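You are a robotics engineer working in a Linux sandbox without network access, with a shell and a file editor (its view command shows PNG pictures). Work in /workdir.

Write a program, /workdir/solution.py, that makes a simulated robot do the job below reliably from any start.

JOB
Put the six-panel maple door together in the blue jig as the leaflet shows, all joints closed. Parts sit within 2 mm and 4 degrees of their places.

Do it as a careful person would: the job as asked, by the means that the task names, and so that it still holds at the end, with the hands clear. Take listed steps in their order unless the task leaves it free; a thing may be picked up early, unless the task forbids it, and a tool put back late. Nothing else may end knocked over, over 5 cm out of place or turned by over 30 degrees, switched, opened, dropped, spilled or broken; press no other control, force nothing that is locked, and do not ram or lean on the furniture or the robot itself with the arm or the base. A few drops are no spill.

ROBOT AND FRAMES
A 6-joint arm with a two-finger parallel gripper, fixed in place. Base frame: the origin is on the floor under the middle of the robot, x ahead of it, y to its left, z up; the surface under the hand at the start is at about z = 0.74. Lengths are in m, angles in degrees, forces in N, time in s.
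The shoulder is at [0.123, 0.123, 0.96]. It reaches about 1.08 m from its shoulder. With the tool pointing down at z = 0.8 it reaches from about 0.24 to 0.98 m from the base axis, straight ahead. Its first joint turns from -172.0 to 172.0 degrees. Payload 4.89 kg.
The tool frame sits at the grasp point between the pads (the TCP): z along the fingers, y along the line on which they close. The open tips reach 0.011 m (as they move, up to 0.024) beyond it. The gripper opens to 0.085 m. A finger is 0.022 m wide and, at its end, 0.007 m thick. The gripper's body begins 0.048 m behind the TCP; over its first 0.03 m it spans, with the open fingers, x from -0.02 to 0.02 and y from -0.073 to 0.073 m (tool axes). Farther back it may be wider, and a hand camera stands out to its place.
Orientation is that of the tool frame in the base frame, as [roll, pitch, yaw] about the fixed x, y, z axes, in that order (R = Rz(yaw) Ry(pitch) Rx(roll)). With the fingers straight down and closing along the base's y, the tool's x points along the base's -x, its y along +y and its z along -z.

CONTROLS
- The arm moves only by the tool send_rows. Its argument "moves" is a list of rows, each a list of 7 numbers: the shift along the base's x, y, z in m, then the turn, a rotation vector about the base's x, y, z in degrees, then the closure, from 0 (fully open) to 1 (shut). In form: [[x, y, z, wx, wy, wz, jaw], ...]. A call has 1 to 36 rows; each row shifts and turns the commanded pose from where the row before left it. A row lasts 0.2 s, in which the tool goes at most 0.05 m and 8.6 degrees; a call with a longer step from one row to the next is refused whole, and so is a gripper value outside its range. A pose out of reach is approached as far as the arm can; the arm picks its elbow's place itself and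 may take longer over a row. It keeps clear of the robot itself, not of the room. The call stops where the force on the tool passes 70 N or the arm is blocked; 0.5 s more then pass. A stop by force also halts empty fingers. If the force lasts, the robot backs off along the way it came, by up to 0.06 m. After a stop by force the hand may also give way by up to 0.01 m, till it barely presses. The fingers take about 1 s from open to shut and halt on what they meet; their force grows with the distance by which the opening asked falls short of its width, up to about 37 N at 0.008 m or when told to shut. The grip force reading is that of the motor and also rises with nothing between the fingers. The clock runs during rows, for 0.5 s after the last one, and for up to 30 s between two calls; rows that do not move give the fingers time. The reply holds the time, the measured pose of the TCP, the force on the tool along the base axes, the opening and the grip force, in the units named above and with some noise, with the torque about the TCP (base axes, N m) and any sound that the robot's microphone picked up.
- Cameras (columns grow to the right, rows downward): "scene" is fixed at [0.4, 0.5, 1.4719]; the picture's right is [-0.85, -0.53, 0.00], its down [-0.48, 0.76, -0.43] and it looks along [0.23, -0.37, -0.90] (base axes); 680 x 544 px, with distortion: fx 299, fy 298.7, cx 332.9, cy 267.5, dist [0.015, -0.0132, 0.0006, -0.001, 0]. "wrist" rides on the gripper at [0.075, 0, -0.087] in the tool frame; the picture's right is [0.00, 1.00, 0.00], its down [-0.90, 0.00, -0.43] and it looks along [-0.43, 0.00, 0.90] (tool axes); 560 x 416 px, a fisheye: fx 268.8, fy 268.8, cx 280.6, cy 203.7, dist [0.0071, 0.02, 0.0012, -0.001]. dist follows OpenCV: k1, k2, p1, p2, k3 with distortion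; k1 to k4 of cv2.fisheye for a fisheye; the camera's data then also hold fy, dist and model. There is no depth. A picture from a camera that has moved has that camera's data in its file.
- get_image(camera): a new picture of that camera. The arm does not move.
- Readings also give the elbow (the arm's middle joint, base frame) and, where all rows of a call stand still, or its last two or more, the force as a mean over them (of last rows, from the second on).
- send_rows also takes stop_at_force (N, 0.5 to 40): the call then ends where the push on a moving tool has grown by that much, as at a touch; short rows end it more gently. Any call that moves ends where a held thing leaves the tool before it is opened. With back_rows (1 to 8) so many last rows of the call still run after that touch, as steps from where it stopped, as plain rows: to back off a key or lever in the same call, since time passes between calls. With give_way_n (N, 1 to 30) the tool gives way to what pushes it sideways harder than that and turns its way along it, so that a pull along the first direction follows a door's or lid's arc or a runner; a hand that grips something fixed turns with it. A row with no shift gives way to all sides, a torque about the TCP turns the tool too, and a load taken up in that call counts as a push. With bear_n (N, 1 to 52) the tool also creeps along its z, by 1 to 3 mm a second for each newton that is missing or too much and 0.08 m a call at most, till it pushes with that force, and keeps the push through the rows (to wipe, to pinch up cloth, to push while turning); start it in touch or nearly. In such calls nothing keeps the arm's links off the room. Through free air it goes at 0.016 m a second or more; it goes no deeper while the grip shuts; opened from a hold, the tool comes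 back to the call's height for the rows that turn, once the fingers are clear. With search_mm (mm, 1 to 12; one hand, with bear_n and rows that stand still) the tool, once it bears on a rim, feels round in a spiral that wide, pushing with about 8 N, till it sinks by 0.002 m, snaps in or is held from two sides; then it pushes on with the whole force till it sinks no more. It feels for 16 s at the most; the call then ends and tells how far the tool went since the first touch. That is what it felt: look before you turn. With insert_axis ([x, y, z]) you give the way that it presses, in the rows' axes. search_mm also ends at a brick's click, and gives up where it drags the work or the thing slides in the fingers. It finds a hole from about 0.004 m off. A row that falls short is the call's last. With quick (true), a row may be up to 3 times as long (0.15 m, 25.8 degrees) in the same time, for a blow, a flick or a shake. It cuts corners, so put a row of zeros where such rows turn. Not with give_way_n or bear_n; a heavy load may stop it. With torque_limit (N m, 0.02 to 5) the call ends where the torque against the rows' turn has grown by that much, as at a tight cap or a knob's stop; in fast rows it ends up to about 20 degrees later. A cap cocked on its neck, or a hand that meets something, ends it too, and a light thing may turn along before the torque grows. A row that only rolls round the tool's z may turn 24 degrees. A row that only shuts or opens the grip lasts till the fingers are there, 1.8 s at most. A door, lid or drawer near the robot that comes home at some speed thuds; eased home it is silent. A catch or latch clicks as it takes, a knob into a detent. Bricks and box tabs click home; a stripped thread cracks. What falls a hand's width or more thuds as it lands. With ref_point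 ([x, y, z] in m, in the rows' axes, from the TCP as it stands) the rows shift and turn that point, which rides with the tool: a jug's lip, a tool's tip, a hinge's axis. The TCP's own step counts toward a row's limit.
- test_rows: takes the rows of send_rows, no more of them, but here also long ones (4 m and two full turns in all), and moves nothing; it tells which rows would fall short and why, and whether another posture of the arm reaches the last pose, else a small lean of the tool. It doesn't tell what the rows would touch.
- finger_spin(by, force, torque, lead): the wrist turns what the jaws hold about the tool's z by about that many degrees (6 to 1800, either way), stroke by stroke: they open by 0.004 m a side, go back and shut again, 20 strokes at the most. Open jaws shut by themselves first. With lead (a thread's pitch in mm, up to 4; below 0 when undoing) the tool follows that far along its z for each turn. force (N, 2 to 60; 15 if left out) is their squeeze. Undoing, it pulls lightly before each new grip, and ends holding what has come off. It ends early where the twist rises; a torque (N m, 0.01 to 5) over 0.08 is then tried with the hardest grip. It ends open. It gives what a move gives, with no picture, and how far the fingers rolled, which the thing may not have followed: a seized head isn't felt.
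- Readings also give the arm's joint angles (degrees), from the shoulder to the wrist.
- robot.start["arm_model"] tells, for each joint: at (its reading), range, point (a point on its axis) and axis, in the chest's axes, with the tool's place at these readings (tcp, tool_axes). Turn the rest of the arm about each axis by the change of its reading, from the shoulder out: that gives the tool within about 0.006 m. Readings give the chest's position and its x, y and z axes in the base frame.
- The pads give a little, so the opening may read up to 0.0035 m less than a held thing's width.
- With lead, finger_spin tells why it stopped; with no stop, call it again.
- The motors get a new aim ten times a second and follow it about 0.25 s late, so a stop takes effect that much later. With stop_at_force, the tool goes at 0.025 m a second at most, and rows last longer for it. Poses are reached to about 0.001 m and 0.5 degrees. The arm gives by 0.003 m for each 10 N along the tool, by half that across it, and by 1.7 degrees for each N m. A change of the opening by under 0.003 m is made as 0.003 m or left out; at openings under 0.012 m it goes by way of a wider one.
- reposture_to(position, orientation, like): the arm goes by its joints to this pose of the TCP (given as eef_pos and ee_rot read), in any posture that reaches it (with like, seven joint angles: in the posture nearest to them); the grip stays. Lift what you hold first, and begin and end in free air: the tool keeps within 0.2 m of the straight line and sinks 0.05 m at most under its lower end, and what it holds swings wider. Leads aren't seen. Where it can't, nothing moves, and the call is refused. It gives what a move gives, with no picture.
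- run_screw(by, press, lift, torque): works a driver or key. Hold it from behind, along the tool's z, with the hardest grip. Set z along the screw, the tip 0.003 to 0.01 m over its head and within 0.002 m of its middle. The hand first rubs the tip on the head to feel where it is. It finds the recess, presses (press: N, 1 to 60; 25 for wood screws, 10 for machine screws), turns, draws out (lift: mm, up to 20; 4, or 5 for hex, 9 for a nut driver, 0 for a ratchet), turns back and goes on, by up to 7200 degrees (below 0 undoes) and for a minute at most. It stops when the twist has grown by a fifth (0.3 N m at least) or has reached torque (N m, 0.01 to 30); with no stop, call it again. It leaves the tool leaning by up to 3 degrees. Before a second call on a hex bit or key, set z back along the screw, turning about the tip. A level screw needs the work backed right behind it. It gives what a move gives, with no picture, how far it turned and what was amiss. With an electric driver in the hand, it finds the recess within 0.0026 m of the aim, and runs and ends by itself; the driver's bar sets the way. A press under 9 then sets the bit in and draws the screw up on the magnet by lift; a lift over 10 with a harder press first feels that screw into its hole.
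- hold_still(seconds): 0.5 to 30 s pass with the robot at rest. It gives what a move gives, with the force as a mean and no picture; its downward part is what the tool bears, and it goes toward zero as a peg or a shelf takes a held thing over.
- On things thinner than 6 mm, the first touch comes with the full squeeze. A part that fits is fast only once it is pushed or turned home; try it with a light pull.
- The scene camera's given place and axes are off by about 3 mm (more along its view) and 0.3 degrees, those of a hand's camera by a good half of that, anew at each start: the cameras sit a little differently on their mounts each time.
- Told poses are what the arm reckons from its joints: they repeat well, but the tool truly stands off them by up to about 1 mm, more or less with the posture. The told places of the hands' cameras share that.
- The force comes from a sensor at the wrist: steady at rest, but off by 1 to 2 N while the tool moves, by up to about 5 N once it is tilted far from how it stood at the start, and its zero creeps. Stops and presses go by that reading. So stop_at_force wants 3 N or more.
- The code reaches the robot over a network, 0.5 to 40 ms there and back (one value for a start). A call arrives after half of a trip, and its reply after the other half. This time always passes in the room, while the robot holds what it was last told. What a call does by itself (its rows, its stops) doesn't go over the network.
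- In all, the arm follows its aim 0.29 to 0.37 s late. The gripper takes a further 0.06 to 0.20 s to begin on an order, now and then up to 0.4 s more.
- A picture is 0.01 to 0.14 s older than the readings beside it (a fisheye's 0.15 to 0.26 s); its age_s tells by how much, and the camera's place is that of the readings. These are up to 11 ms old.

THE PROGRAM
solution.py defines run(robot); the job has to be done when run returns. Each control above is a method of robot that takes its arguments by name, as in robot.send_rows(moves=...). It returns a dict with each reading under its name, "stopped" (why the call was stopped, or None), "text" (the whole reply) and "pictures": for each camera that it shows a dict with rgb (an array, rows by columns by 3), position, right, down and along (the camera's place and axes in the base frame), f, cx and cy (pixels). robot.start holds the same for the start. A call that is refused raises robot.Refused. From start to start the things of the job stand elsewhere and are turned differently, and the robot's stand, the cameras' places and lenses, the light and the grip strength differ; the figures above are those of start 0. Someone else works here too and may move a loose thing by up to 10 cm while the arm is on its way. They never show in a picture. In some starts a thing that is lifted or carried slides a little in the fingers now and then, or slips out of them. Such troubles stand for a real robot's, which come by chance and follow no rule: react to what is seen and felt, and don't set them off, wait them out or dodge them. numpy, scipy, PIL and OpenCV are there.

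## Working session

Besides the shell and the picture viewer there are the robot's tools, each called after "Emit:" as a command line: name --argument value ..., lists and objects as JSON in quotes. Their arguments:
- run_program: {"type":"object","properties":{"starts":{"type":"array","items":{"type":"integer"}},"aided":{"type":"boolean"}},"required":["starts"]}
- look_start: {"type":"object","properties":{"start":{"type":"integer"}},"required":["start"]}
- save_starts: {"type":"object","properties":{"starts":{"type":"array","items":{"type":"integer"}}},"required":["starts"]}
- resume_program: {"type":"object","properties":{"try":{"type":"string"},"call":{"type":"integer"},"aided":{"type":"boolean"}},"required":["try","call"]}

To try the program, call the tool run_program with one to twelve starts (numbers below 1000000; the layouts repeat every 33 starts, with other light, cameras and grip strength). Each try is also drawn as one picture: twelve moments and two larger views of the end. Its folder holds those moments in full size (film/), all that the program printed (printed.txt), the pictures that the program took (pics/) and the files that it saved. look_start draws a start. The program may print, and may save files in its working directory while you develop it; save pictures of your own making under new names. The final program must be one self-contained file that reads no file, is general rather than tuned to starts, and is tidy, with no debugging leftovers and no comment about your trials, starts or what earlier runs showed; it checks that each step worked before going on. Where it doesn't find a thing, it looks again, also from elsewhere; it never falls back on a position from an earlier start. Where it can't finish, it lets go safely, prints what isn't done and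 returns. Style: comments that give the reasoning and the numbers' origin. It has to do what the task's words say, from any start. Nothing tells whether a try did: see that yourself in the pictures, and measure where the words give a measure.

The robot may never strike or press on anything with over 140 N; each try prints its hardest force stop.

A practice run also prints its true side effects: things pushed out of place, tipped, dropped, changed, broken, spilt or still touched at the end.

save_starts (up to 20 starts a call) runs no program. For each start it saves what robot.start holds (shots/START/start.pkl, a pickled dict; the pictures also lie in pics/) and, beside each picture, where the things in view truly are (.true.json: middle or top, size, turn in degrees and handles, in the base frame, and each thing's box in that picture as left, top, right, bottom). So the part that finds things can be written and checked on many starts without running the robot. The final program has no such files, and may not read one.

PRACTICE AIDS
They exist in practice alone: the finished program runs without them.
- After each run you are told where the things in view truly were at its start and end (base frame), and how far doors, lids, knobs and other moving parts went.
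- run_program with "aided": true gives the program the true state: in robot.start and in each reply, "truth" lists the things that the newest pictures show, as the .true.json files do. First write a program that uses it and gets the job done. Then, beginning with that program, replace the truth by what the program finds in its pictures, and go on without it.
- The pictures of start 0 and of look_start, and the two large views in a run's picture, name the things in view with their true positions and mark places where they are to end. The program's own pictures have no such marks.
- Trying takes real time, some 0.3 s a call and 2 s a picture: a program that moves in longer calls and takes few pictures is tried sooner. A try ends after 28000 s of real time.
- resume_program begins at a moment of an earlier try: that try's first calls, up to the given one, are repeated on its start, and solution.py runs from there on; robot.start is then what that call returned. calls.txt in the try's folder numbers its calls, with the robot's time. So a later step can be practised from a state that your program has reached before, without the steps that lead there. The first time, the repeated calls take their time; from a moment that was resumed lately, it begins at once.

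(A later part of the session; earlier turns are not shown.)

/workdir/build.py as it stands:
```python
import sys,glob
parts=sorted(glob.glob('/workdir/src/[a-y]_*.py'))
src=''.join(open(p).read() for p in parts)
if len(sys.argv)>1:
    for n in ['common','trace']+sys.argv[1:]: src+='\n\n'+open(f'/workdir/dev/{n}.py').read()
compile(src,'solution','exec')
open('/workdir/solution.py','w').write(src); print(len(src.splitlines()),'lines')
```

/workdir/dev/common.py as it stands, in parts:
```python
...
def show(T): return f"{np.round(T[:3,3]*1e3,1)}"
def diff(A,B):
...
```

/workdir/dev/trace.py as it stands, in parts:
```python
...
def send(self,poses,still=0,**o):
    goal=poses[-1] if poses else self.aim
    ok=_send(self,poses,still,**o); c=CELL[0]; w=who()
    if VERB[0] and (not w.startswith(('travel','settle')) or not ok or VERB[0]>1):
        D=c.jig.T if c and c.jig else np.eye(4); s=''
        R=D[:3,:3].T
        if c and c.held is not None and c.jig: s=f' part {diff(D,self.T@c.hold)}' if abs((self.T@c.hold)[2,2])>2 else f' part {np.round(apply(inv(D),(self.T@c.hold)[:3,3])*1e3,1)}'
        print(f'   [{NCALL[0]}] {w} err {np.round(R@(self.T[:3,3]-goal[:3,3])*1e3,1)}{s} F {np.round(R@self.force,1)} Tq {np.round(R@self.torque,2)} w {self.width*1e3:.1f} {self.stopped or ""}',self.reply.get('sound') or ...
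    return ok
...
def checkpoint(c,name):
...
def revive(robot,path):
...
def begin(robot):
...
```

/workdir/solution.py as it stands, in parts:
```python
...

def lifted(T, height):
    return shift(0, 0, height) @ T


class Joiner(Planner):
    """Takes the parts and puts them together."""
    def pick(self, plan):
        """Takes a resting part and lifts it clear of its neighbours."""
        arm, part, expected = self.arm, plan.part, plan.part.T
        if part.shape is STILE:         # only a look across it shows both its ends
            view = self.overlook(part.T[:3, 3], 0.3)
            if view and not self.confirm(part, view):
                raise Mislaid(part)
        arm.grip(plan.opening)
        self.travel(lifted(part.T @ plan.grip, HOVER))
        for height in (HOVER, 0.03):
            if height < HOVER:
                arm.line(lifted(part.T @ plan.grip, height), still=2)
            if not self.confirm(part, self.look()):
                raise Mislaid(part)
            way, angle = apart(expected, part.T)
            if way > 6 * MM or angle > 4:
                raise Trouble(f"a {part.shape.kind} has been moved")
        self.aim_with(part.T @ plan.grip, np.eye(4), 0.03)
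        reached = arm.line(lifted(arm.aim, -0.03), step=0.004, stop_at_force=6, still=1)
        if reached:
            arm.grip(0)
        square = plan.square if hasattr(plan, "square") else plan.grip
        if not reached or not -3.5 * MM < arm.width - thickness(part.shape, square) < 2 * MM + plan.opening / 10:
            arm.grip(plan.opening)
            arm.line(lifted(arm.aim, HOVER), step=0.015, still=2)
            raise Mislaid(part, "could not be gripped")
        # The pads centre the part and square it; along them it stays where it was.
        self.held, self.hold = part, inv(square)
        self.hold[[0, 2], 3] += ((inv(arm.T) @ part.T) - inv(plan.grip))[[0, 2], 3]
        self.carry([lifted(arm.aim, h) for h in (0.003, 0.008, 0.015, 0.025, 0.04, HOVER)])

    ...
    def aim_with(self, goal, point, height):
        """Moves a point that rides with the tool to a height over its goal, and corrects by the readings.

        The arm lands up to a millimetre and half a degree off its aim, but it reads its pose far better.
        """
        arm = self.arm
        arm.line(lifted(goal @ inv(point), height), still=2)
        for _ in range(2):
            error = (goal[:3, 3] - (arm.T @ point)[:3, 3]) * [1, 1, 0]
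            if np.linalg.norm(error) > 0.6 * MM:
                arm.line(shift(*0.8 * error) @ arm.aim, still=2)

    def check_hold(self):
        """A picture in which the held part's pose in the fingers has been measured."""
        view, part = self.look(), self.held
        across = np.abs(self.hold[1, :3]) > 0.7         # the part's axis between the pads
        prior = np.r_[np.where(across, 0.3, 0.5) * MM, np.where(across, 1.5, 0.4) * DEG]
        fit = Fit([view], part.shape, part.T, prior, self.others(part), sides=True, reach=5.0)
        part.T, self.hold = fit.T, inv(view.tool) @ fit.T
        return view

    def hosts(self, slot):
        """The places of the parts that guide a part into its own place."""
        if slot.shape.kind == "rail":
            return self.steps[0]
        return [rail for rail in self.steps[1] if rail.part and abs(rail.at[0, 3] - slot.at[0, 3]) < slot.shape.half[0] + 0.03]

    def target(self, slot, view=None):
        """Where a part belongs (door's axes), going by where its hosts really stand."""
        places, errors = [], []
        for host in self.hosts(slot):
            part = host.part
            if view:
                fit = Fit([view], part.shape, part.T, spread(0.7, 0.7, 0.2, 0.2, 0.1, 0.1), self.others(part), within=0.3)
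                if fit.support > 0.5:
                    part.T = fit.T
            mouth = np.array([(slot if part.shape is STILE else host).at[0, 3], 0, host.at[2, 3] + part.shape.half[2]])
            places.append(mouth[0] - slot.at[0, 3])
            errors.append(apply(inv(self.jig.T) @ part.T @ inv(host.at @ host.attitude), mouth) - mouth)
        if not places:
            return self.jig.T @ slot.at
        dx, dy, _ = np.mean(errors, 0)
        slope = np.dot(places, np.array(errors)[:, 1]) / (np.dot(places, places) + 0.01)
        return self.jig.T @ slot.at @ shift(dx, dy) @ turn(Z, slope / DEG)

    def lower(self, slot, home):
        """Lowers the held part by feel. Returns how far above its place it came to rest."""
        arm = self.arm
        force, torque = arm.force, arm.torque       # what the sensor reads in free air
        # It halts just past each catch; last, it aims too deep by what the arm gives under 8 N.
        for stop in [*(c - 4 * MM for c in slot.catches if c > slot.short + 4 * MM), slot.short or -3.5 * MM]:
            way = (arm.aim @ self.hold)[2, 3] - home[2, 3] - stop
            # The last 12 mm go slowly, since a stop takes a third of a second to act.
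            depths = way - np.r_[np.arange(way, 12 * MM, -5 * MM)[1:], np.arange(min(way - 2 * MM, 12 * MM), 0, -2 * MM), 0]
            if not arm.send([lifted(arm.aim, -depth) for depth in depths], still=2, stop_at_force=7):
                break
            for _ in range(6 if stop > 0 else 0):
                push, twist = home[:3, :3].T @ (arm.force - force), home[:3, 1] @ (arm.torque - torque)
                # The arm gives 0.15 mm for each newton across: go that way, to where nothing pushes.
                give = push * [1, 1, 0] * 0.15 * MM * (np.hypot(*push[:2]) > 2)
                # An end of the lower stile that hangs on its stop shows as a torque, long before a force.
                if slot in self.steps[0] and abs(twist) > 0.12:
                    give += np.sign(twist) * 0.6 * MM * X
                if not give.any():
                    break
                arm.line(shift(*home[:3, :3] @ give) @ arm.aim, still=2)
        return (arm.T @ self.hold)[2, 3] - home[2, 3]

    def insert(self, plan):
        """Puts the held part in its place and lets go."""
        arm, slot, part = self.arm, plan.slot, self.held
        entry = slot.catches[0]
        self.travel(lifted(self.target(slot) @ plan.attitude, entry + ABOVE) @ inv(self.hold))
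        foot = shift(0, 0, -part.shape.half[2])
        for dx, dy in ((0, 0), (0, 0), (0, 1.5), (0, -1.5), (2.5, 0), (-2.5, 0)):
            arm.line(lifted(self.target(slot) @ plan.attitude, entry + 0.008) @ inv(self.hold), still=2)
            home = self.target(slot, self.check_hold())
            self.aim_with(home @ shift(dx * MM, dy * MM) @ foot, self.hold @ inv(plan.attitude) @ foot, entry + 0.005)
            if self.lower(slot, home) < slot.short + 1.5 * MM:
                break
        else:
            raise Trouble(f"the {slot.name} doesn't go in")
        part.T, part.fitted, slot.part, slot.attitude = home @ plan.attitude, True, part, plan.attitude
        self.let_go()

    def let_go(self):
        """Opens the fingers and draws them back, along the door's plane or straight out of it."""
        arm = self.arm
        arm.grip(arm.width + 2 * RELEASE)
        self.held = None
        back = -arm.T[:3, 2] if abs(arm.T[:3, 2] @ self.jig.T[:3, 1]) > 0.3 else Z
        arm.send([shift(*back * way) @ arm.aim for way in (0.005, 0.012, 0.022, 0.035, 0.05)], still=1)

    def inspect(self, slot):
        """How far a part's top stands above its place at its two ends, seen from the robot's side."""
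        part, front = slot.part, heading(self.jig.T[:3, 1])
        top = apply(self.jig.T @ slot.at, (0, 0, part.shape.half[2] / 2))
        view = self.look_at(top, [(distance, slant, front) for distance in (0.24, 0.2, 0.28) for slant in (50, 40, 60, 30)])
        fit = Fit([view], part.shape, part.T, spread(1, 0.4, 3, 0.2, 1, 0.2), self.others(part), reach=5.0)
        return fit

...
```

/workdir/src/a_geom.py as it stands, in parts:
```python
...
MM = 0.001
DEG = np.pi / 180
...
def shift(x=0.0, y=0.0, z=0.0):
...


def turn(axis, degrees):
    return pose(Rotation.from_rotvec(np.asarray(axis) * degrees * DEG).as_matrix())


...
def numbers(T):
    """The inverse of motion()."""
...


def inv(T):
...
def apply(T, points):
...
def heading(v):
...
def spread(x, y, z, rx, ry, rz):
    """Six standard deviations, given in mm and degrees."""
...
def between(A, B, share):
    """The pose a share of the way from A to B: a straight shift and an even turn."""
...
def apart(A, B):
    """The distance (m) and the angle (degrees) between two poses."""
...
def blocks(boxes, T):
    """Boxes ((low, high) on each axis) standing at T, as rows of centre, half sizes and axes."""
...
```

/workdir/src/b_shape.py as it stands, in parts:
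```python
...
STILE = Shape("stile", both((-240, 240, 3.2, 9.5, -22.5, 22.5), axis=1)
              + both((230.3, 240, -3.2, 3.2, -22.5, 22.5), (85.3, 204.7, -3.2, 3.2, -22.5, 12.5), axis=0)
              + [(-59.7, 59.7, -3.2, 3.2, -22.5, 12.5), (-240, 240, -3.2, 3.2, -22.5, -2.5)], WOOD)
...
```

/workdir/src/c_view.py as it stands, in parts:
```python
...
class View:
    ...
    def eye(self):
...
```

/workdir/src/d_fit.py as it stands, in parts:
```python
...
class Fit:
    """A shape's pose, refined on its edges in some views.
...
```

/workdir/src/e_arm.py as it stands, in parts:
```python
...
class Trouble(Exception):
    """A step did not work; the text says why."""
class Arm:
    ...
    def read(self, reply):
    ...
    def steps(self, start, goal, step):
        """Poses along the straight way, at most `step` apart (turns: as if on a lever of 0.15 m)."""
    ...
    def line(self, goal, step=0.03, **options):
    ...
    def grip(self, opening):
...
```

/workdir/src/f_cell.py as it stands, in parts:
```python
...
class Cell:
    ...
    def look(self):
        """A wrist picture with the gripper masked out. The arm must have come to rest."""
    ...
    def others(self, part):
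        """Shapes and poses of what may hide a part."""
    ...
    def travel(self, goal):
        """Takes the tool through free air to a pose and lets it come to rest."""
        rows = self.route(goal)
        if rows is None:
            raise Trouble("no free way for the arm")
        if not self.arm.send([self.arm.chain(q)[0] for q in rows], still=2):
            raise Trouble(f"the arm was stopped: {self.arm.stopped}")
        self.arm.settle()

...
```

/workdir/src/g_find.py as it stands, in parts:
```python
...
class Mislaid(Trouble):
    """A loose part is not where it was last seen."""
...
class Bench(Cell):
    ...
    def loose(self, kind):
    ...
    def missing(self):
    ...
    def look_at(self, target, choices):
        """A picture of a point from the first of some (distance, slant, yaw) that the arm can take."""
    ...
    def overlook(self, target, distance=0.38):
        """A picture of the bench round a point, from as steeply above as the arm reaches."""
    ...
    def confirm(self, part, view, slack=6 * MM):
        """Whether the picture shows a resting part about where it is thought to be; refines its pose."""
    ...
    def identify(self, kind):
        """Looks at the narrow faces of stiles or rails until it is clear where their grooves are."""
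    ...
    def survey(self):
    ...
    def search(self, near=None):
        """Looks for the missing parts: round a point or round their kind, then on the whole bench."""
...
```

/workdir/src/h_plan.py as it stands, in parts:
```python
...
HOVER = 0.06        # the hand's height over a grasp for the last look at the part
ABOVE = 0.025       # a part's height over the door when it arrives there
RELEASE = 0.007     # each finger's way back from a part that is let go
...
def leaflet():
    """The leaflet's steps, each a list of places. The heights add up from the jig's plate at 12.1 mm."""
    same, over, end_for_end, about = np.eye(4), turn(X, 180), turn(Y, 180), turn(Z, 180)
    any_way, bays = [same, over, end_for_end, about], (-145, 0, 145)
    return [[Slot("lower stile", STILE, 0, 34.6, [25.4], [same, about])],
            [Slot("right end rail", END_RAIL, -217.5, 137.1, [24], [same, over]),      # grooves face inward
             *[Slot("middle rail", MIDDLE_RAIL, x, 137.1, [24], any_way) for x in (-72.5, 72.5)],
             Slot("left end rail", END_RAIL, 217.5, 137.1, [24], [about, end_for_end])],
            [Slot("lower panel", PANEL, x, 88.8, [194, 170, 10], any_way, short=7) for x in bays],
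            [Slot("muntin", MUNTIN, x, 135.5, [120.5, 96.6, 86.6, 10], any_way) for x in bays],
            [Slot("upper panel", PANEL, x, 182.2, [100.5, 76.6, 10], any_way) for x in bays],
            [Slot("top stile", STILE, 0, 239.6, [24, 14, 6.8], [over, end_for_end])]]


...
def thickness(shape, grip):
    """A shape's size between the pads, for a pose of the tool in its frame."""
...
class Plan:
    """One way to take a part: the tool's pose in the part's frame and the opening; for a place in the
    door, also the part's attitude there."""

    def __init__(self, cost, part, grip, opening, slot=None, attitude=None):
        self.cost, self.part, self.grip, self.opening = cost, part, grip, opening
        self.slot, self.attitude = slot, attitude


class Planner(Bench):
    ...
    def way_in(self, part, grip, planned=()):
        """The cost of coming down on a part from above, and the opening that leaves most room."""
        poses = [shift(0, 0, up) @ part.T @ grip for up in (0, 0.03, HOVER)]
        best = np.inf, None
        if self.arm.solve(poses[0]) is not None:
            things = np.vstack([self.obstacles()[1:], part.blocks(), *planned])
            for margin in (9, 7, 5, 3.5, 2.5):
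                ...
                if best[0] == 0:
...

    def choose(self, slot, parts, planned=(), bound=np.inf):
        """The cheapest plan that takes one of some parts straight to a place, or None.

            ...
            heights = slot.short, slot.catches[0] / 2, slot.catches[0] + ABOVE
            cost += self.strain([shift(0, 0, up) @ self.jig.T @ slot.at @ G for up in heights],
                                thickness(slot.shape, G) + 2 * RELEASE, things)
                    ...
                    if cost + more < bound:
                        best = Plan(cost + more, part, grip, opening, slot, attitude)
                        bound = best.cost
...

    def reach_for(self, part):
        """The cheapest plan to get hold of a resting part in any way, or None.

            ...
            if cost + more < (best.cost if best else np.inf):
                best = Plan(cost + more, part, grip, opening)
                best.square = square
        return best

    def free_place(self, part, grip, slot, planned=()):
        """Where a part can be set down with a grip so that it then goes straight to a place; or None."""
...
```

View /workdir/view/m.png

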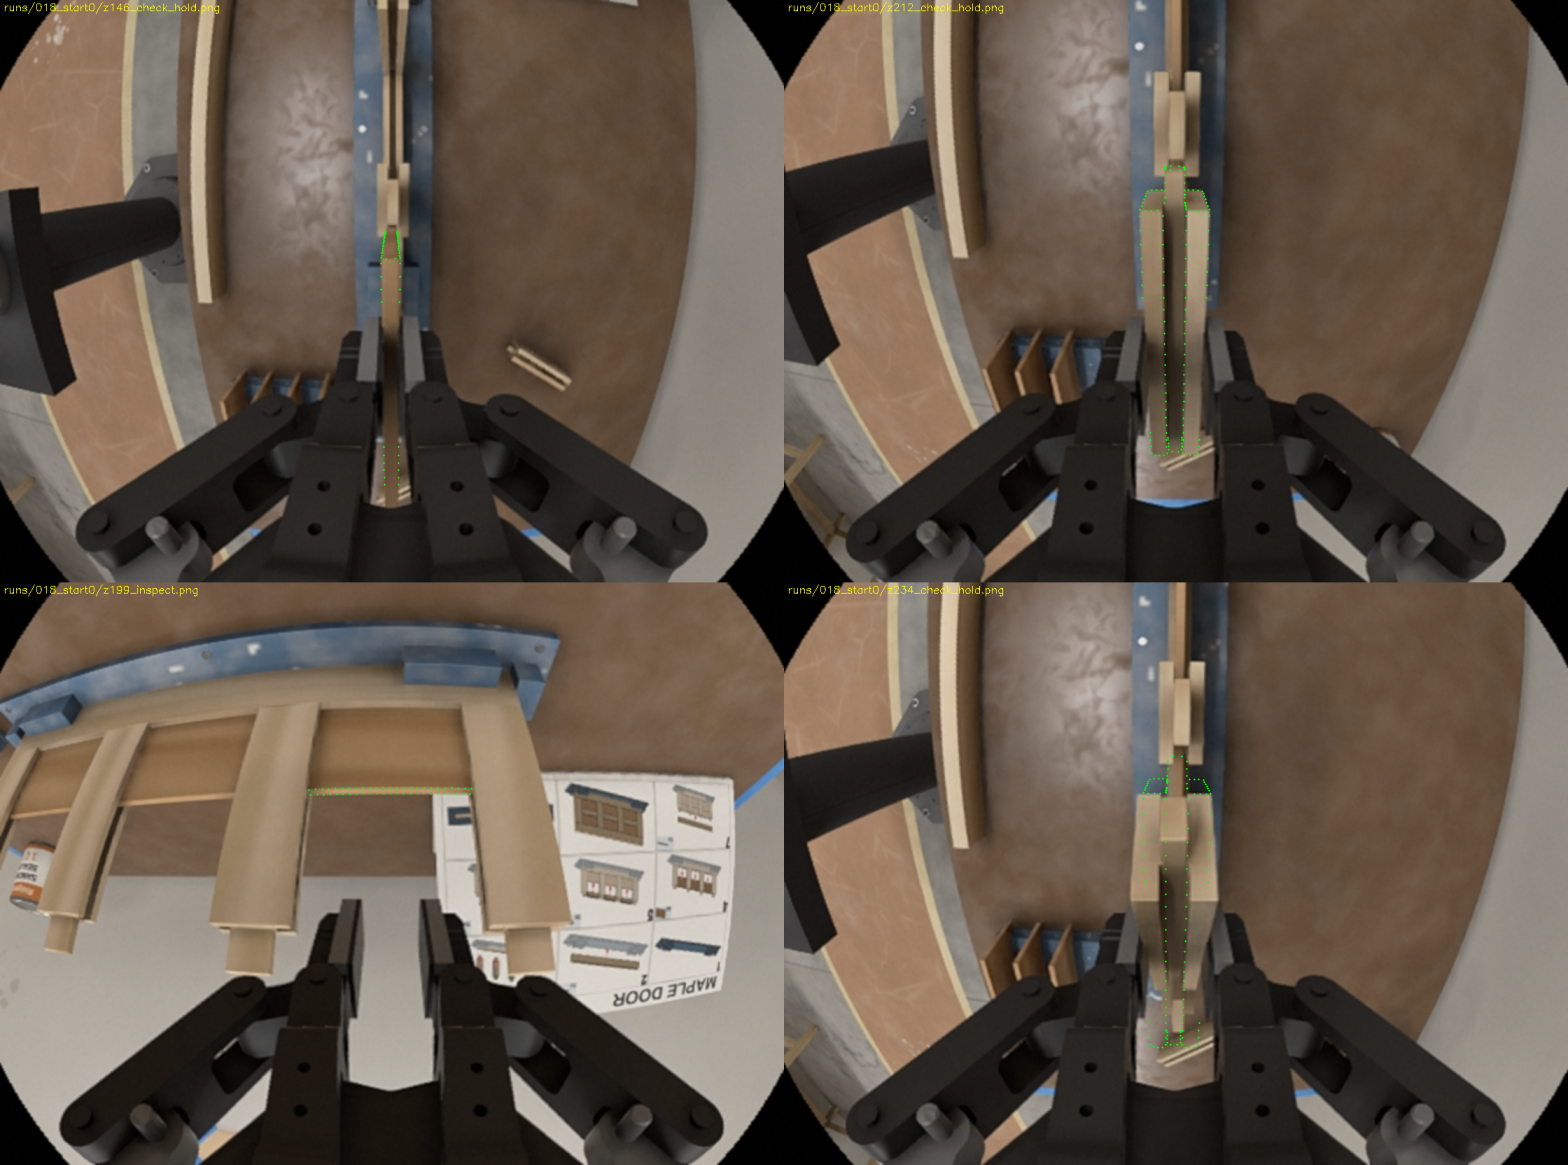

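View /workdir/runs/018_start0/film.png

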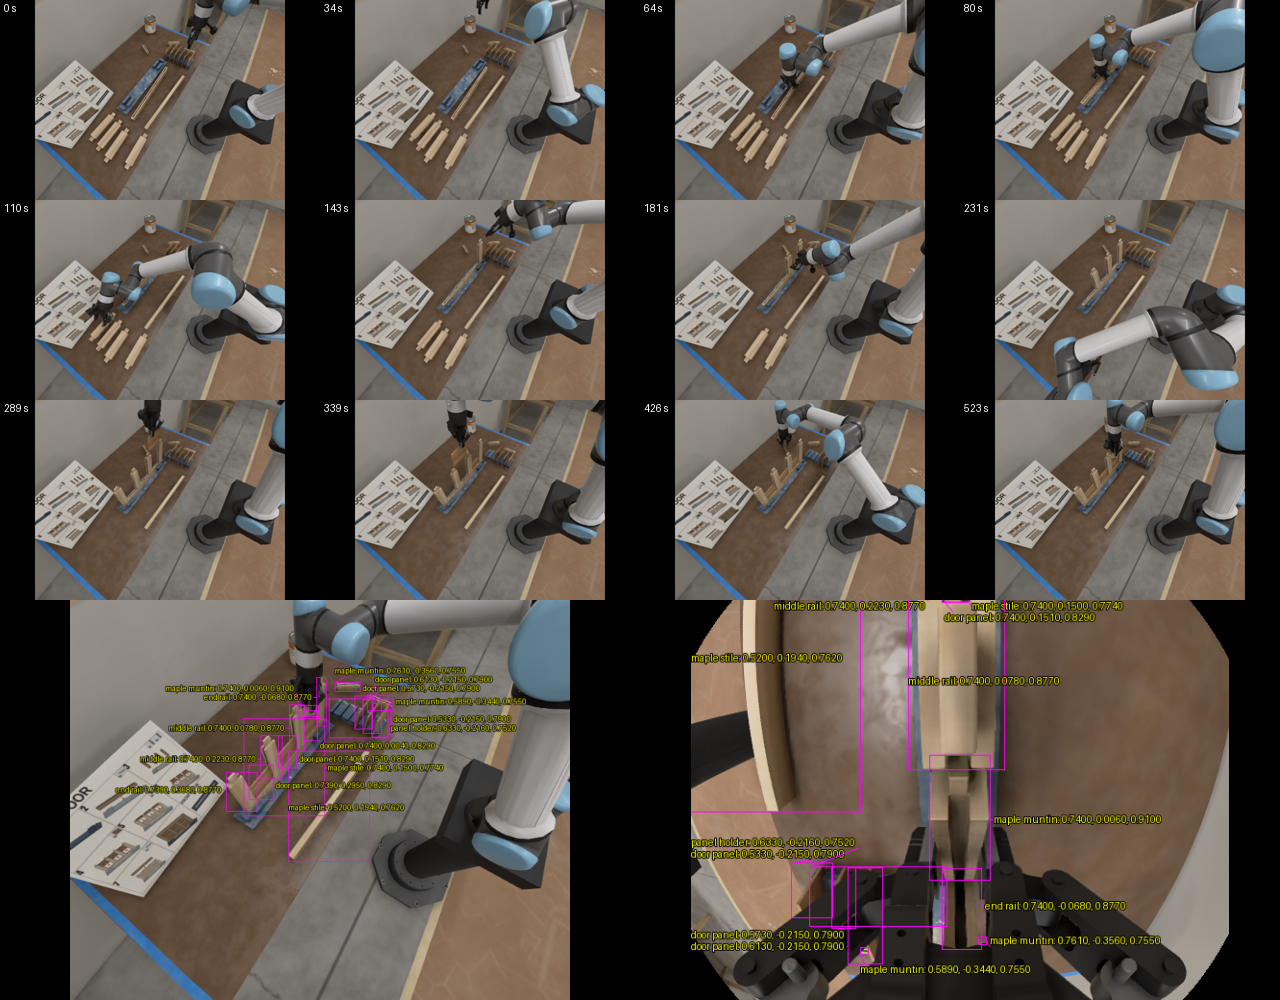

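```bash
cd /workdir && cat > src/i_job.py <<'EOF'


# ---------------------------------------------------------------- taking and setting down

class Handler(Planner):
    """Takes parts up and sets them down."""

    def aim_with(self, goal, point, height):
        """Moves a point that rides with the tool to a height over its goal, and corrects by the readings.

        The arm lands up to a millimetre and half a degree off its aim, but it reads its pose far better.
        """
        arm = self.arm
        arm.line(lifted(goal @ inv(point), height), still=2)
        for _ in range(2):
            error = (goal[:3, 3] - (arm.T @ point)[:3, 3]) * [1, 1, 0]
            if np.linalg.norm(error) > 0.6 * MM:
                arm.line(shift(*0.8 * error) @ arm.aim, still=2)

    def pick(self, plan):
        """Takes a resting part and lifts it clear of its neighbours."""
        arm, part, expected = self.arm, plan.part, plan.part.T

        def check(view):
            if not self.confirm(part, view):
                raise Mislaid(part)
            way, angle = apart(expected, part.T)
            if way > 6 * MM or angle > 4:
                raise Trouble(f"a {part.shape.kind} has been moved")
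        view = self.overlook(part.T[:3, 3], 0.3) if part.shape is STILE else None
        if view:            # only a look across a stile shows both its ends
            check(view)
        arm.grip(plan.opening)
        self.travel(lifted(part.T @ plan.grip, HOVER))
        check(self.look())
        self.aim_with(part.T @ plan.grip, np.eye(4), 0.03)
        check(self.look())
        reached = arm.send([between(arm.aim, part.T @ plan.grip, min(share, 1)) @ shift() for share in (0.15, 0.3)]
                           + arm.steps(lifted(part.T @ plan.grip, 0.02), part.T @ plan.grip, 0.004), still=1, stop_at_force=6)
        if reached:
            arm.grip(0)
        if not reached or not -3.5 * MM < arm.width - thickness(part.shape, plan.square) < 1.5 * MM + plan.opening / 10:
            arm.grip(plan.opening)
            arm.line(lifted(arm.aim, HOVER), step=0.015, still=2)
            raise Mislaid(part, "could not be gripped")
        # The pads centre the part and square it; along them it stays where it was.
        self.held, self.hold = part, inv(plan.square)
        self.hold[[0, 2], 3] += (inv(arm.T) @ part.T - inv(plan.grip))[[0, 2], 3]
        self.hold = turn(Y, numbers(inv(arm.T) @ part.T @ plan.grip)[4] / DEG) @ self.hold
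        self.carry([lifted(arm.aim, h) for h in (0.003, 0.008, 0.015, 0.025, 0.04, HOVER)])

    def carry(self, poses, **options):
        if not self.arm.send(poses, still=2, **options):
            raise Trouble(f"the arm was stopped: {self.arm.stopped}")

    def check_hold(self):
        """A picture in which the held part's pose in the fingers has been measured."""
        view, part = self.look(), self.held
        across = np.abs(self.hold[1, :3]) > 0.7         # the part's axis between the pads
        prior = np.r_[np.where(across, 0.3, 0.5) * MM, np.where(across, 1.5, 0.4) * DEG]
        fit = Fit([view], part.shape, part.T, prior, self.others(part), sides=True, reach=5.0)
        part.T, self.hold = fit.T, inv(view.tool) @ fit.T
        return view

    def let_go(self):
        """Opens the fingers and draws them back, along the door's plane or straight out of it."""
        arm = self.arm
        arm.grip(arm.width + 2 * RELEASE)
        self.held = None
        back = -arm.T[:3, 2] if abs(arm.T[:3, 2] @ self.jig.T[:3, 1]) > 0.3 else Z
        arm.send([shift(*back * way) @ arm.aim for way in (0.005, 0.012, 0.022, 0.035, 0.05)], still=1)

    def set_down(self, T):
        """Sets the held part down on the bench, by feel."""
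        arm, part = self.arm, self.held
        self.travel(lifted(T @ inv(self.hold), 0.04))
        self.check_hold()
        arm.line(lifted(T @ inv(self.hold), 0.015), step=0.01)
        arm.line(lifted(T @ inv(self.hold), -0.004), step=0.002, still=1, stop_at_force=5)
        part.T = T
        arm.grip(arm.width + 2 * RELEASE)
        self.held = None
        arm.line(lifted(arm.aim, HOVER), step=0.012, still=2)

    def move_over(self, part, slot, planned=()):
        """Moves a part on the bench to where it can go straight to a place. False if it can't be done."""
        plan = self.reach_for(part)
        there = self.free_place(part, plan.square, slot, planned) if plan else None
        if there is None:
            return False
        self.pick(plan)
        self.set_down(there)
        return True


# ---------------------------------------------------------------- putting the door together

class Joiner(Handler):
    def hosts(self, slot):
        """The places of the parts that guide a part into its own place."""
        if slot.shape.kind == "rail":
            return self.steps[0]
        return [rail for rail in self.steps[1] if rail.part and abs(rail.at[0, 3] - slot.at[0, 3]) < slot.shape.half[0] + 0.03]

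    def target(self, slot, view=None):
        """Where a part belongs (door's axes), going by where its hosts really stand."""
        places, errors = [], []
        for host in self.hosts(slot):
            part = host.part
            if view:
                fit = Fit([view], part.shape, part.T, spread(0.7, 0.7, 0.2, 0.2, 0.1, 0.1), self.others(part), within=0.3)
                if fit.support > 0.5:
                    part.T = fit.T
            mouth = np.array([(slot if part.shape is STILE else host).at[0, 3], 0, host.at[2, 3] + part.shape.half[2]])
            places.append(mouth[0] - slot.at[0, 3])
            errors.append(apply(inv(self.jig.T) @ part.T @ inv(host.at @ host.attitude), mouth) - mouth)
        if not places:
            return self.jig.T @ slot.at
        dx, dy, _ = np.mean(errors, 0)
        slope = np.dot(places, np.array(errors)[:, 1]) / (np.dot(places, places) + 0.01)
        return self.jig.T @ slot.at @ shift(dx, dy) @ turn(Z, slope / DEG)

    def lower(self, slot, home):
        """Lowers the held part by feel. Returns how far above its place it came to rest."""
        arm, axes = self.arm, home[:3, :3].T
        force, torque = arm.force, arm.torque       # what the sensor reads in free air

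        def height(tool):
            return (tool @ self.hold)[2, 3] - home[2, 3]

        def go(to, step, limit=5):
            return arm.line(lifted(arm.aim, to - height(arm.aim)), step=step, still=2, stop_at_force=limit)

        def way_round(catch):
            """Steps past a catch. None if it is free; else the way to shift, which is zero if nothing tells."""
            # In small steps: 6 N on one end, which takes 2.5 mm, would swivel the part in the fingers.
            for depth in (1.5, 3.5, 5.5):
                stopped = not go(max(catch - depth * MM, slot.short), 0.002, 9)
                push = axes @ (arm.force - force)
                foot = apply(arm.T @ self.hold, (0, 0, 0)) - slot.shape.half[2] * Z
                twist = axes[1] @ (arm.torque - torque + np.cross(arm.T[:3, 3] - foot, arm.force - force))
                if stopped or push[2] > 2.5 or (slot.shape is STILE and abs(twist) > 0.2):
                    # A lead-in pushes the right way. An end that lands on a flat shows by its torque.
                    way = np.sign(push) * (np.abs(push) > 1.2) * [1, 1, 0]
                    if abs(twist) > 0.08 and slot.shape.kind != "rail" and slot not in self.steps[-1]:
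                        way[0] = np.sign(twist)
                    return way
            return None

        for catch in slot.catches:
            if height(arm.aim) > catch + 3 * MM and not go(catch + 3 * MM, 0.005):
                return height(arm.T)
            for _ in range(9):
                way = way_round(catch)
                if way is None:
                    break
                if not way.any():
                    return height(arm.T)
                # Lift off first, or the host would be dragged along.
                arm.line(lifted(arm.aim, catch + 1.5 * MM - height(arm.aim)))
                arm.line(shift(*axes.T @ way * 0.6 * MM) @ arm.aim, still=1)
            else:
                return height(arm.T)
        if not slot.short:
            go(3 * MM, 0.004)
            go(-4 * MM, 0.0015, 7)      # too deep by what the arm gives, to press it home
        return height(arm.T)

    def insert(self, plan):
        """Puts the held part in its place and lets go."""
        arm, slot, part = self.arm, plan.slot, self.held
        entry = slot.catches[0]
        self.travel(lifted(self.target(slot) @ plan.attitude, entry + ABOVE) @ inv(self.hold))
        foot = shift(0, 0, -part.shape.half[2])
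        for dx, dy in ((0, 0), (0, 0), (0, 1.5), (0, -1.5), (2.5, 0), (-2.5, 0)):
            self.carry(arm.steps(arm.aim, lifted(arm.aim, (self.target(slot) - arm.aim @ self.hold)[2, 3] + entry + 0.008), 0.01))
            home = self.target(slot, self.check_hold())
            self.aim_with(home @ shift(dx * MM, dy * MM) @ foot, self.hold @ inv(plan.attitude) @ foot, entry + 0.005)
            if self.lower(slot, home) < slot.short + 1.5 * MM:
                break
        else:
            raise Trouble(f"the {slot.name} doesn't go in")
        part.T, part.fitted, slot.part, slot.attitude = home @ plan.attitude, True, part, plan.attitude
        self.let_go()

    def inspect(self, slot):
        """How far a part's top stands above its place at its two ends, seen from the robot's side."""
        part, front = slot.part, heading(self.jig.T[:3, 1])
        top = apply(self.jig.T @ slot.at, (0, 0, part.shape.half[2] / 2))
        view = self.look_at(top, [(distance, slant, front) for distance in (0.24, 0.2, 0.28) for slant in (50, 40, 60, 30)])
        fit = Fit([view], part.shape, part.T, spread(1, 0.4, 3, 0.2, 1, 0.2), self.others(part), reach=5.0)
        return fit

    def prepare(self, slot):
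        """A plan for a place. A part that can't go straight there is first moved over."""
        kind = slot.shape.kind
        self.identify(kind)
        parts = [p for p in self.loose(kind) if p.shape is slot.shape and p.known]
        if slot.shape is STILE:
            parts = [p for p in parts if p.T[2, 2] * slot.attitudes[0][2, 2] > 0.9]
        # The farthest comes first: the fuller the jig, the less the arm can reach past it.
        for part in sorted(parts, key=lambda p: -np.linalg.norm(p.T[:3, 3] - self.arm.points[0])):
            plan = self.choose(slot, [part])
            if not plan and kind != "panel" and self.move_over(part, slot):
                plan = self.choose(slot, [part])
            if plan:
                return plan
        raise Trouble(f"no {slot.shape.name} can be taken")

    def fetch_muntins(self):
        """Brings over the muntins that the standing rails would put out of reach."""
        rails = [blocks(RAIL_ROOM, self.jig.T @ slot.at) for slot in self.steps[1]]
        for part in self.loose("muntin"):
            if not self.choose(self.steps[3][1], [part], rails, bound=4.5):
                self.move_over(part, self.steps[3][1], rails)

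    def recover(self, trouble):
        """Gets back to empty fingers and a true idea of the bench."""
        arm, part = self.arm, getattr(trouble, "part", None)
        if self.held and arm.width < thickness(self.held.shape, inv(self.hold)) - 3.5 * MM:
            part, self.held = self.held, None
            part.T = arm.T @ self.hold
        if self.held:
            raise trouble
        if part:
            self.parts.remove(part)
            self.search(np.r_[part.T[:2, 3], self.bench])

    def keep_at(self, task, *args):
        """Does a task, starting it afresh after each mishap."""
        for _ in range(8):
            try:
                return task(*args)
            except Trouble as trouble:
                print(f"{trouble}; trying again")
                self.recover(trouble)
        raise Trouble("too many mishaps")

    def put_in(self, slot):
        if self.missing():
            self.search()
        if not slot.part:
            plan = self.prepare(slot)
            self.pick(plan)
            self.insert(plan)
        self.inspect(slot)
EOF
python3 - <<'EOF'
s=open('/workdir/src/i_job.py').read()
s=s.replace('''        reached = arm.send([between(arm.aim, part.T @ plan.grip, min(share, 1)) @ shift() for share in (0.15, 0.3)]
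                           + arm.steps(lifted(part.T @ plan.grip, 0.02), part.T @ plan.grip, 0.004), still=1, stop_at_force=6)
''','''        reached = arm.line(part.T @ plan.grip, step=0.004, still=1, stop_at_force=6)
''').replace('''        self.aim_with(part.T @ plan.grip, np.eye(4), 0.03)
        check(self.look())
''','''        arm.line(lifted(part.T @ plan.grip, 0.03), still=2)
        check(self.look())
''').replace("RAIL_ROOM","MIDDLE_RAIL.hull")
s=s.replace('''        self.identify(kind)
''','''        if not all(p.known for p in self.loose(kind)):
            self.identify(kind)
''')
open('/workdir/src/i_job.py','w').write(s)
s=open('/workdir/src/a_geom.py').read()
s=s.replace('''def turn(axis''','''def lifted(T, height):
    return shift(0, 0, height) @ T


def turn(axis''')
open('/workdir/src/a_geom.py','w').write(s)
s=open('/workdir/src/h_plan.py').read()
s=s.replace('''    """One way to take a part: the tool's pose in the part's frame and the opening; for a place in the
    door, also the part's attitude there."""

    def __init__(self, cost, part, grip, opening, slot=None, attitude=None):
        self.cost, self.part, self.grip, self.opening = cost, part, grip, opening
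''','''    """One way to take a part: the opening, and the tool's pose in the part's frame before the fingers
    shut (`grip`) and after (`square`). For a place in the door, also the part's attitude there."""

    def __init__(self, cost, part, opening, grip, square, slot=None, attitude=None):
        self.cost, self.part, self.opening, self.grip, self.square = cost, part, opening, grip, square
''').replace("best = Plan(cost + more, part, grip, opening, slot, attitude)","best = Plan(cost + more, part, opening, grip, grip, slot, attitude)").replace('''                best = Plan(cost + more, part, grip, opening)
                best.square = square
''','''                best = Plan(cost + more, part, opening, grip, square)
''')
s=s.replace("shift(0, 0, up) @ part.T @ grip for up","lifted(part.T @ grip, up) for up").replace("shift(0, 0, up) @ self.jig.T @ slot.at @ G for up","lifted(self.jig.T @ slot.at @ G, up) for up")
s=s.replace("137.1, [24], ","137.1, [24, 14], ")
open('/workdir/src/h_plan.py','w').write(s)
EOF
cat > dev/e5.py <<'EOF'
def go_on(c):
    for i,slot in enumerate(s for step in c.steps for s in step):
        if slot.part: continue
        checkpoint(c,f'c{i}'); print('==',slot.name)
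        if i==1: c.keep_at(c.fetch_muntins)
        c.keep_at(c.put_in,slot)
    print('DONE')
def run(robot):
    c=begin(robot); c.survey(); print('missing',c.missing(),'mount',diff(np.eye(4),c.mount),show(c.jig.T))
    go_on(c)
EOF
cat > res.sh <<'EOF'
#!/bin/bash
# usage: res.sh RUN CHECKPOINT : builds a solution that goes on from that checkpoint, prints the call number
cat > /workdir/dev/r.py <<EOT
def run(robot):
    c=revive(robot,'/workdir/runs/$1/$2.pkl'); go_on(c)
EOT
cd /workdir; python3 build.py e5 r; grep "CHECKPOINT $2 " runs/$1/printed.txt
EOF
cat > log.sh <<'EOF'
#!/bin/bash
# usage: log.sh RUN FROM [TO]
sed -n "/$2/,/${3:-DONE}/p" /workdir/runs/$1/printed.txt | sed 's/<put_in//; s/<keep_at//; s/<go_on//; s/rest_fit<confirm<//; s/stopped in row.*as was asked.*/STOP/; s/ sig .*//' | grep -v "sup 0.00 n 0" | cut -c1-190
EOF
chmod +x res.sh log.sh; sed -i 's/stopped or ""}/stopped or ""}/' dev/trace.py; ./res.sh 018_start0 c8
```

```text
1507 lines
CHECKPOINT c8 call 199 clock 414.9
```

Emit:
resume_program --try "018_start0" --call 199 --aided true

```text
start 0: the program crashed; ended at 999 s after 341 calls; force stops 0; side effects: frame panel is still touched; picture: runs/019_start0/film.png
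truly, at the start (base frame, m): maple stile middle [0.65, 0.19, 0.762], turned -87.0 degrees; maple stile middle [0.52, 0.194, 0.762], turned -92.0 degrees; end rail middle [0.508, 0.56, 0.749], turned 3.0 degrees; middle rail middle [0.626, 0.596, 0.749], turned 2.0 degrees; middle rail middle [0.702, 0.578, 0.749], turned 0.0 degrees; end rail middle [0.774, 0.563, 0.749], turned -2.0 degrees; door panel middle [0.533, -0.215, 0.79], turned -90.0 degrees; door panel middle [0.573, -0.215, 0.79], turned -90.0 degrees; door panel middle [0.613, -0.215, 0.79], turned -90.0 degrees; door panel middle [0.653, -0.216, 0.79], turned -90.0 degrees; door panel middle [0.693, -0.216, 0.79], turned -90.0 degrees; door panel middle [0.733, -0.216, 0.79], turned -90.0 degrees; maple muntin middle [0.937, -0.146, 0.755], turned -32.0 degrees; maple muntin middle [0.589, -0.344, 0.755], turned 2.0 degrees; maple muntin middle [0.761, -0.356, 0.755], turned 37.0 degrees; panel holder middle [0.633, -0.216, 0.752], turned -90.0 degrees
truly, at the end (base frame, m): maple stile middle [0.74, 0.15, 0.774], turned -90.0 degrees; maple stile middle [0.52, 0.194, 0.762], turned -92.0 degrees; end rail middle [0.739, 0.368, 0.877], turned -90.0 degrees; middle rail middle [0.739, 0.222, 0.877], turned 90.0 degrees; middle rail middle [0.739, 0.076, 0.877], turned 90.0 degrees; end rail middle [0.74, -0.068, 0.877], turned 90.0 degrees; door panel middle [0.533, -0.215, 0.79], turned -90.0 degrees; door panel middle [0.739, 0.148, 0.925], turned -90.0 degrees; door panel middle [0.74, 0.004, 0.924], turned -90.0 degrees; door panel middle [0.739, 0.295, 0.829], turned -90.0 degrees; door panel middle [0.74, 0.149, 0.829], turned -90.0 degrees; door panel middle [0.74, 0.004, 0.829],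 turned -90.0 degrees; maple muntin middle [0.74, 0.004, 0.876], turned -90.0 degrees; maple muntin middle [0.739, 0.296, 0.876], turned 90.0 degrees; maple muntin middle [0.739, 0.149, 0.877], turned 90.0 degrees; panel holder middle [0.633, -0.216, 0.752], turned -90.0 degrees
[ 0.1 -0.2  0.1] Tq [0.04 0.01 0.01] w 5.6  
   [531] go<lower<insert<put_in err [ 0.3 -0.2  0.1] part [ -3.    0.6 261.9] F [ 0.1 -0.2  0.3] Tq [ 0.04 -0.07  0.01] w 5.6  
   [532] go<way_round<lower<insert err [ 0.3 -0.3 -0.2] part [ -2.9   0.5 257.1] F [ 0.  -0.1 -0.5] Tq [-0.01 -0.03  0.01] w 5.6  
   [533] go<way_round<lower<insert err [ 0.3 -0.4 -0.1] part [ -2.9   0.4 255.2] F [-0.1 -0.6 -0.1] Tq [ 0.07 -0.04  0.02] w 5.6  
   [534] go<way_round<lower<insert err [-0.3 -0.6 -0.2] part [ -3.5   0.2 253.1] F [0.2 0.4 0.1] Tq [-0.07 -0.08  0.01] w 5.6  
   [535] go<lower<insert<put_in err [-0.1 -0.4  0.4] part [ -3.4   0.4 195.6] F [-0.  -0.1  0.2] Tq [ 0.01 -0.07  0.01] w 5.6  
   [536] go<way_round<lower<insert err [ 0.2 -0.6  0.8] part [ -3.1   0.2 191.5] F [-0.2  0.3 -0.4] Tq [-0.06 -0.07  0.01] w 5.6  
   [537] go<way_round<lower<insert err [ 0.5 -0.5  0.3] part [ -2.8   0.3 189. ] F [-0.1 -0.2 -0.2] Tq [ 0.05 -0.08  0.01] w 5.6  
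   [538] go<way_round<lower<insert err [ 0.1 -0.3  0.2] part [ -3.2   0.5 186.9] F [-0.1 -0.5 -0.1] Tq [ 0.06 -0.08  0.  ] w 5.6  
   [539] go<lower<insert<put_in err [-0.1  0.2 -0. ] part [ -3.4   1.  185.2] F [-0.3 -0.1  0.3] Tq [-0.05 -0.05  0.  ] w 5.6  
   [540] go<lower<insert<put_in err [ 0.1 -0.1  6.3] part [ -3.6   0.6 184.5] F [ 0.3 -0.2  1. ] Tq [0. 0. 0.] w 5.6 stopped in row 6: the force on the tool changed by as much as was asked; the commanded pose now lies on the row's line, as far along as the tool got 
the upper panel doesn't go in; trying again
Traceback (most recent call last):
  File "solution.py", line 1507, in run
    c=revive(robot,'/workdir/runs/018_start0/c8.pkl'); go_on(c)
                                                       ~~~~~^^^
  File "solution.py", line 1499, in go_on
    c.keep_at(c.put_in,slot)
    ~~~~~~~~~^^^^^^^^^^^^^^^
  File "solution.py", line 1380, in keep_at
    self.recover(trouble)
    ~~~~~~~~~~~~^^^^^^^^^
  File "solution.py", line 1368, in recover
    raise trouble
  File "solution.py", line 1377, in keep_at
    return task(*args)
  File "solution.py", line 1389, in put_in
    self.insert(plan)
    ~~~~~~~~~~~^^^^^^
  File "solution.py", line 1325, in insert
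    raise Trouble(f"the {slot.name} doesn't go in")
<run_path>.Trouble: the upper panel doesn't go in
```

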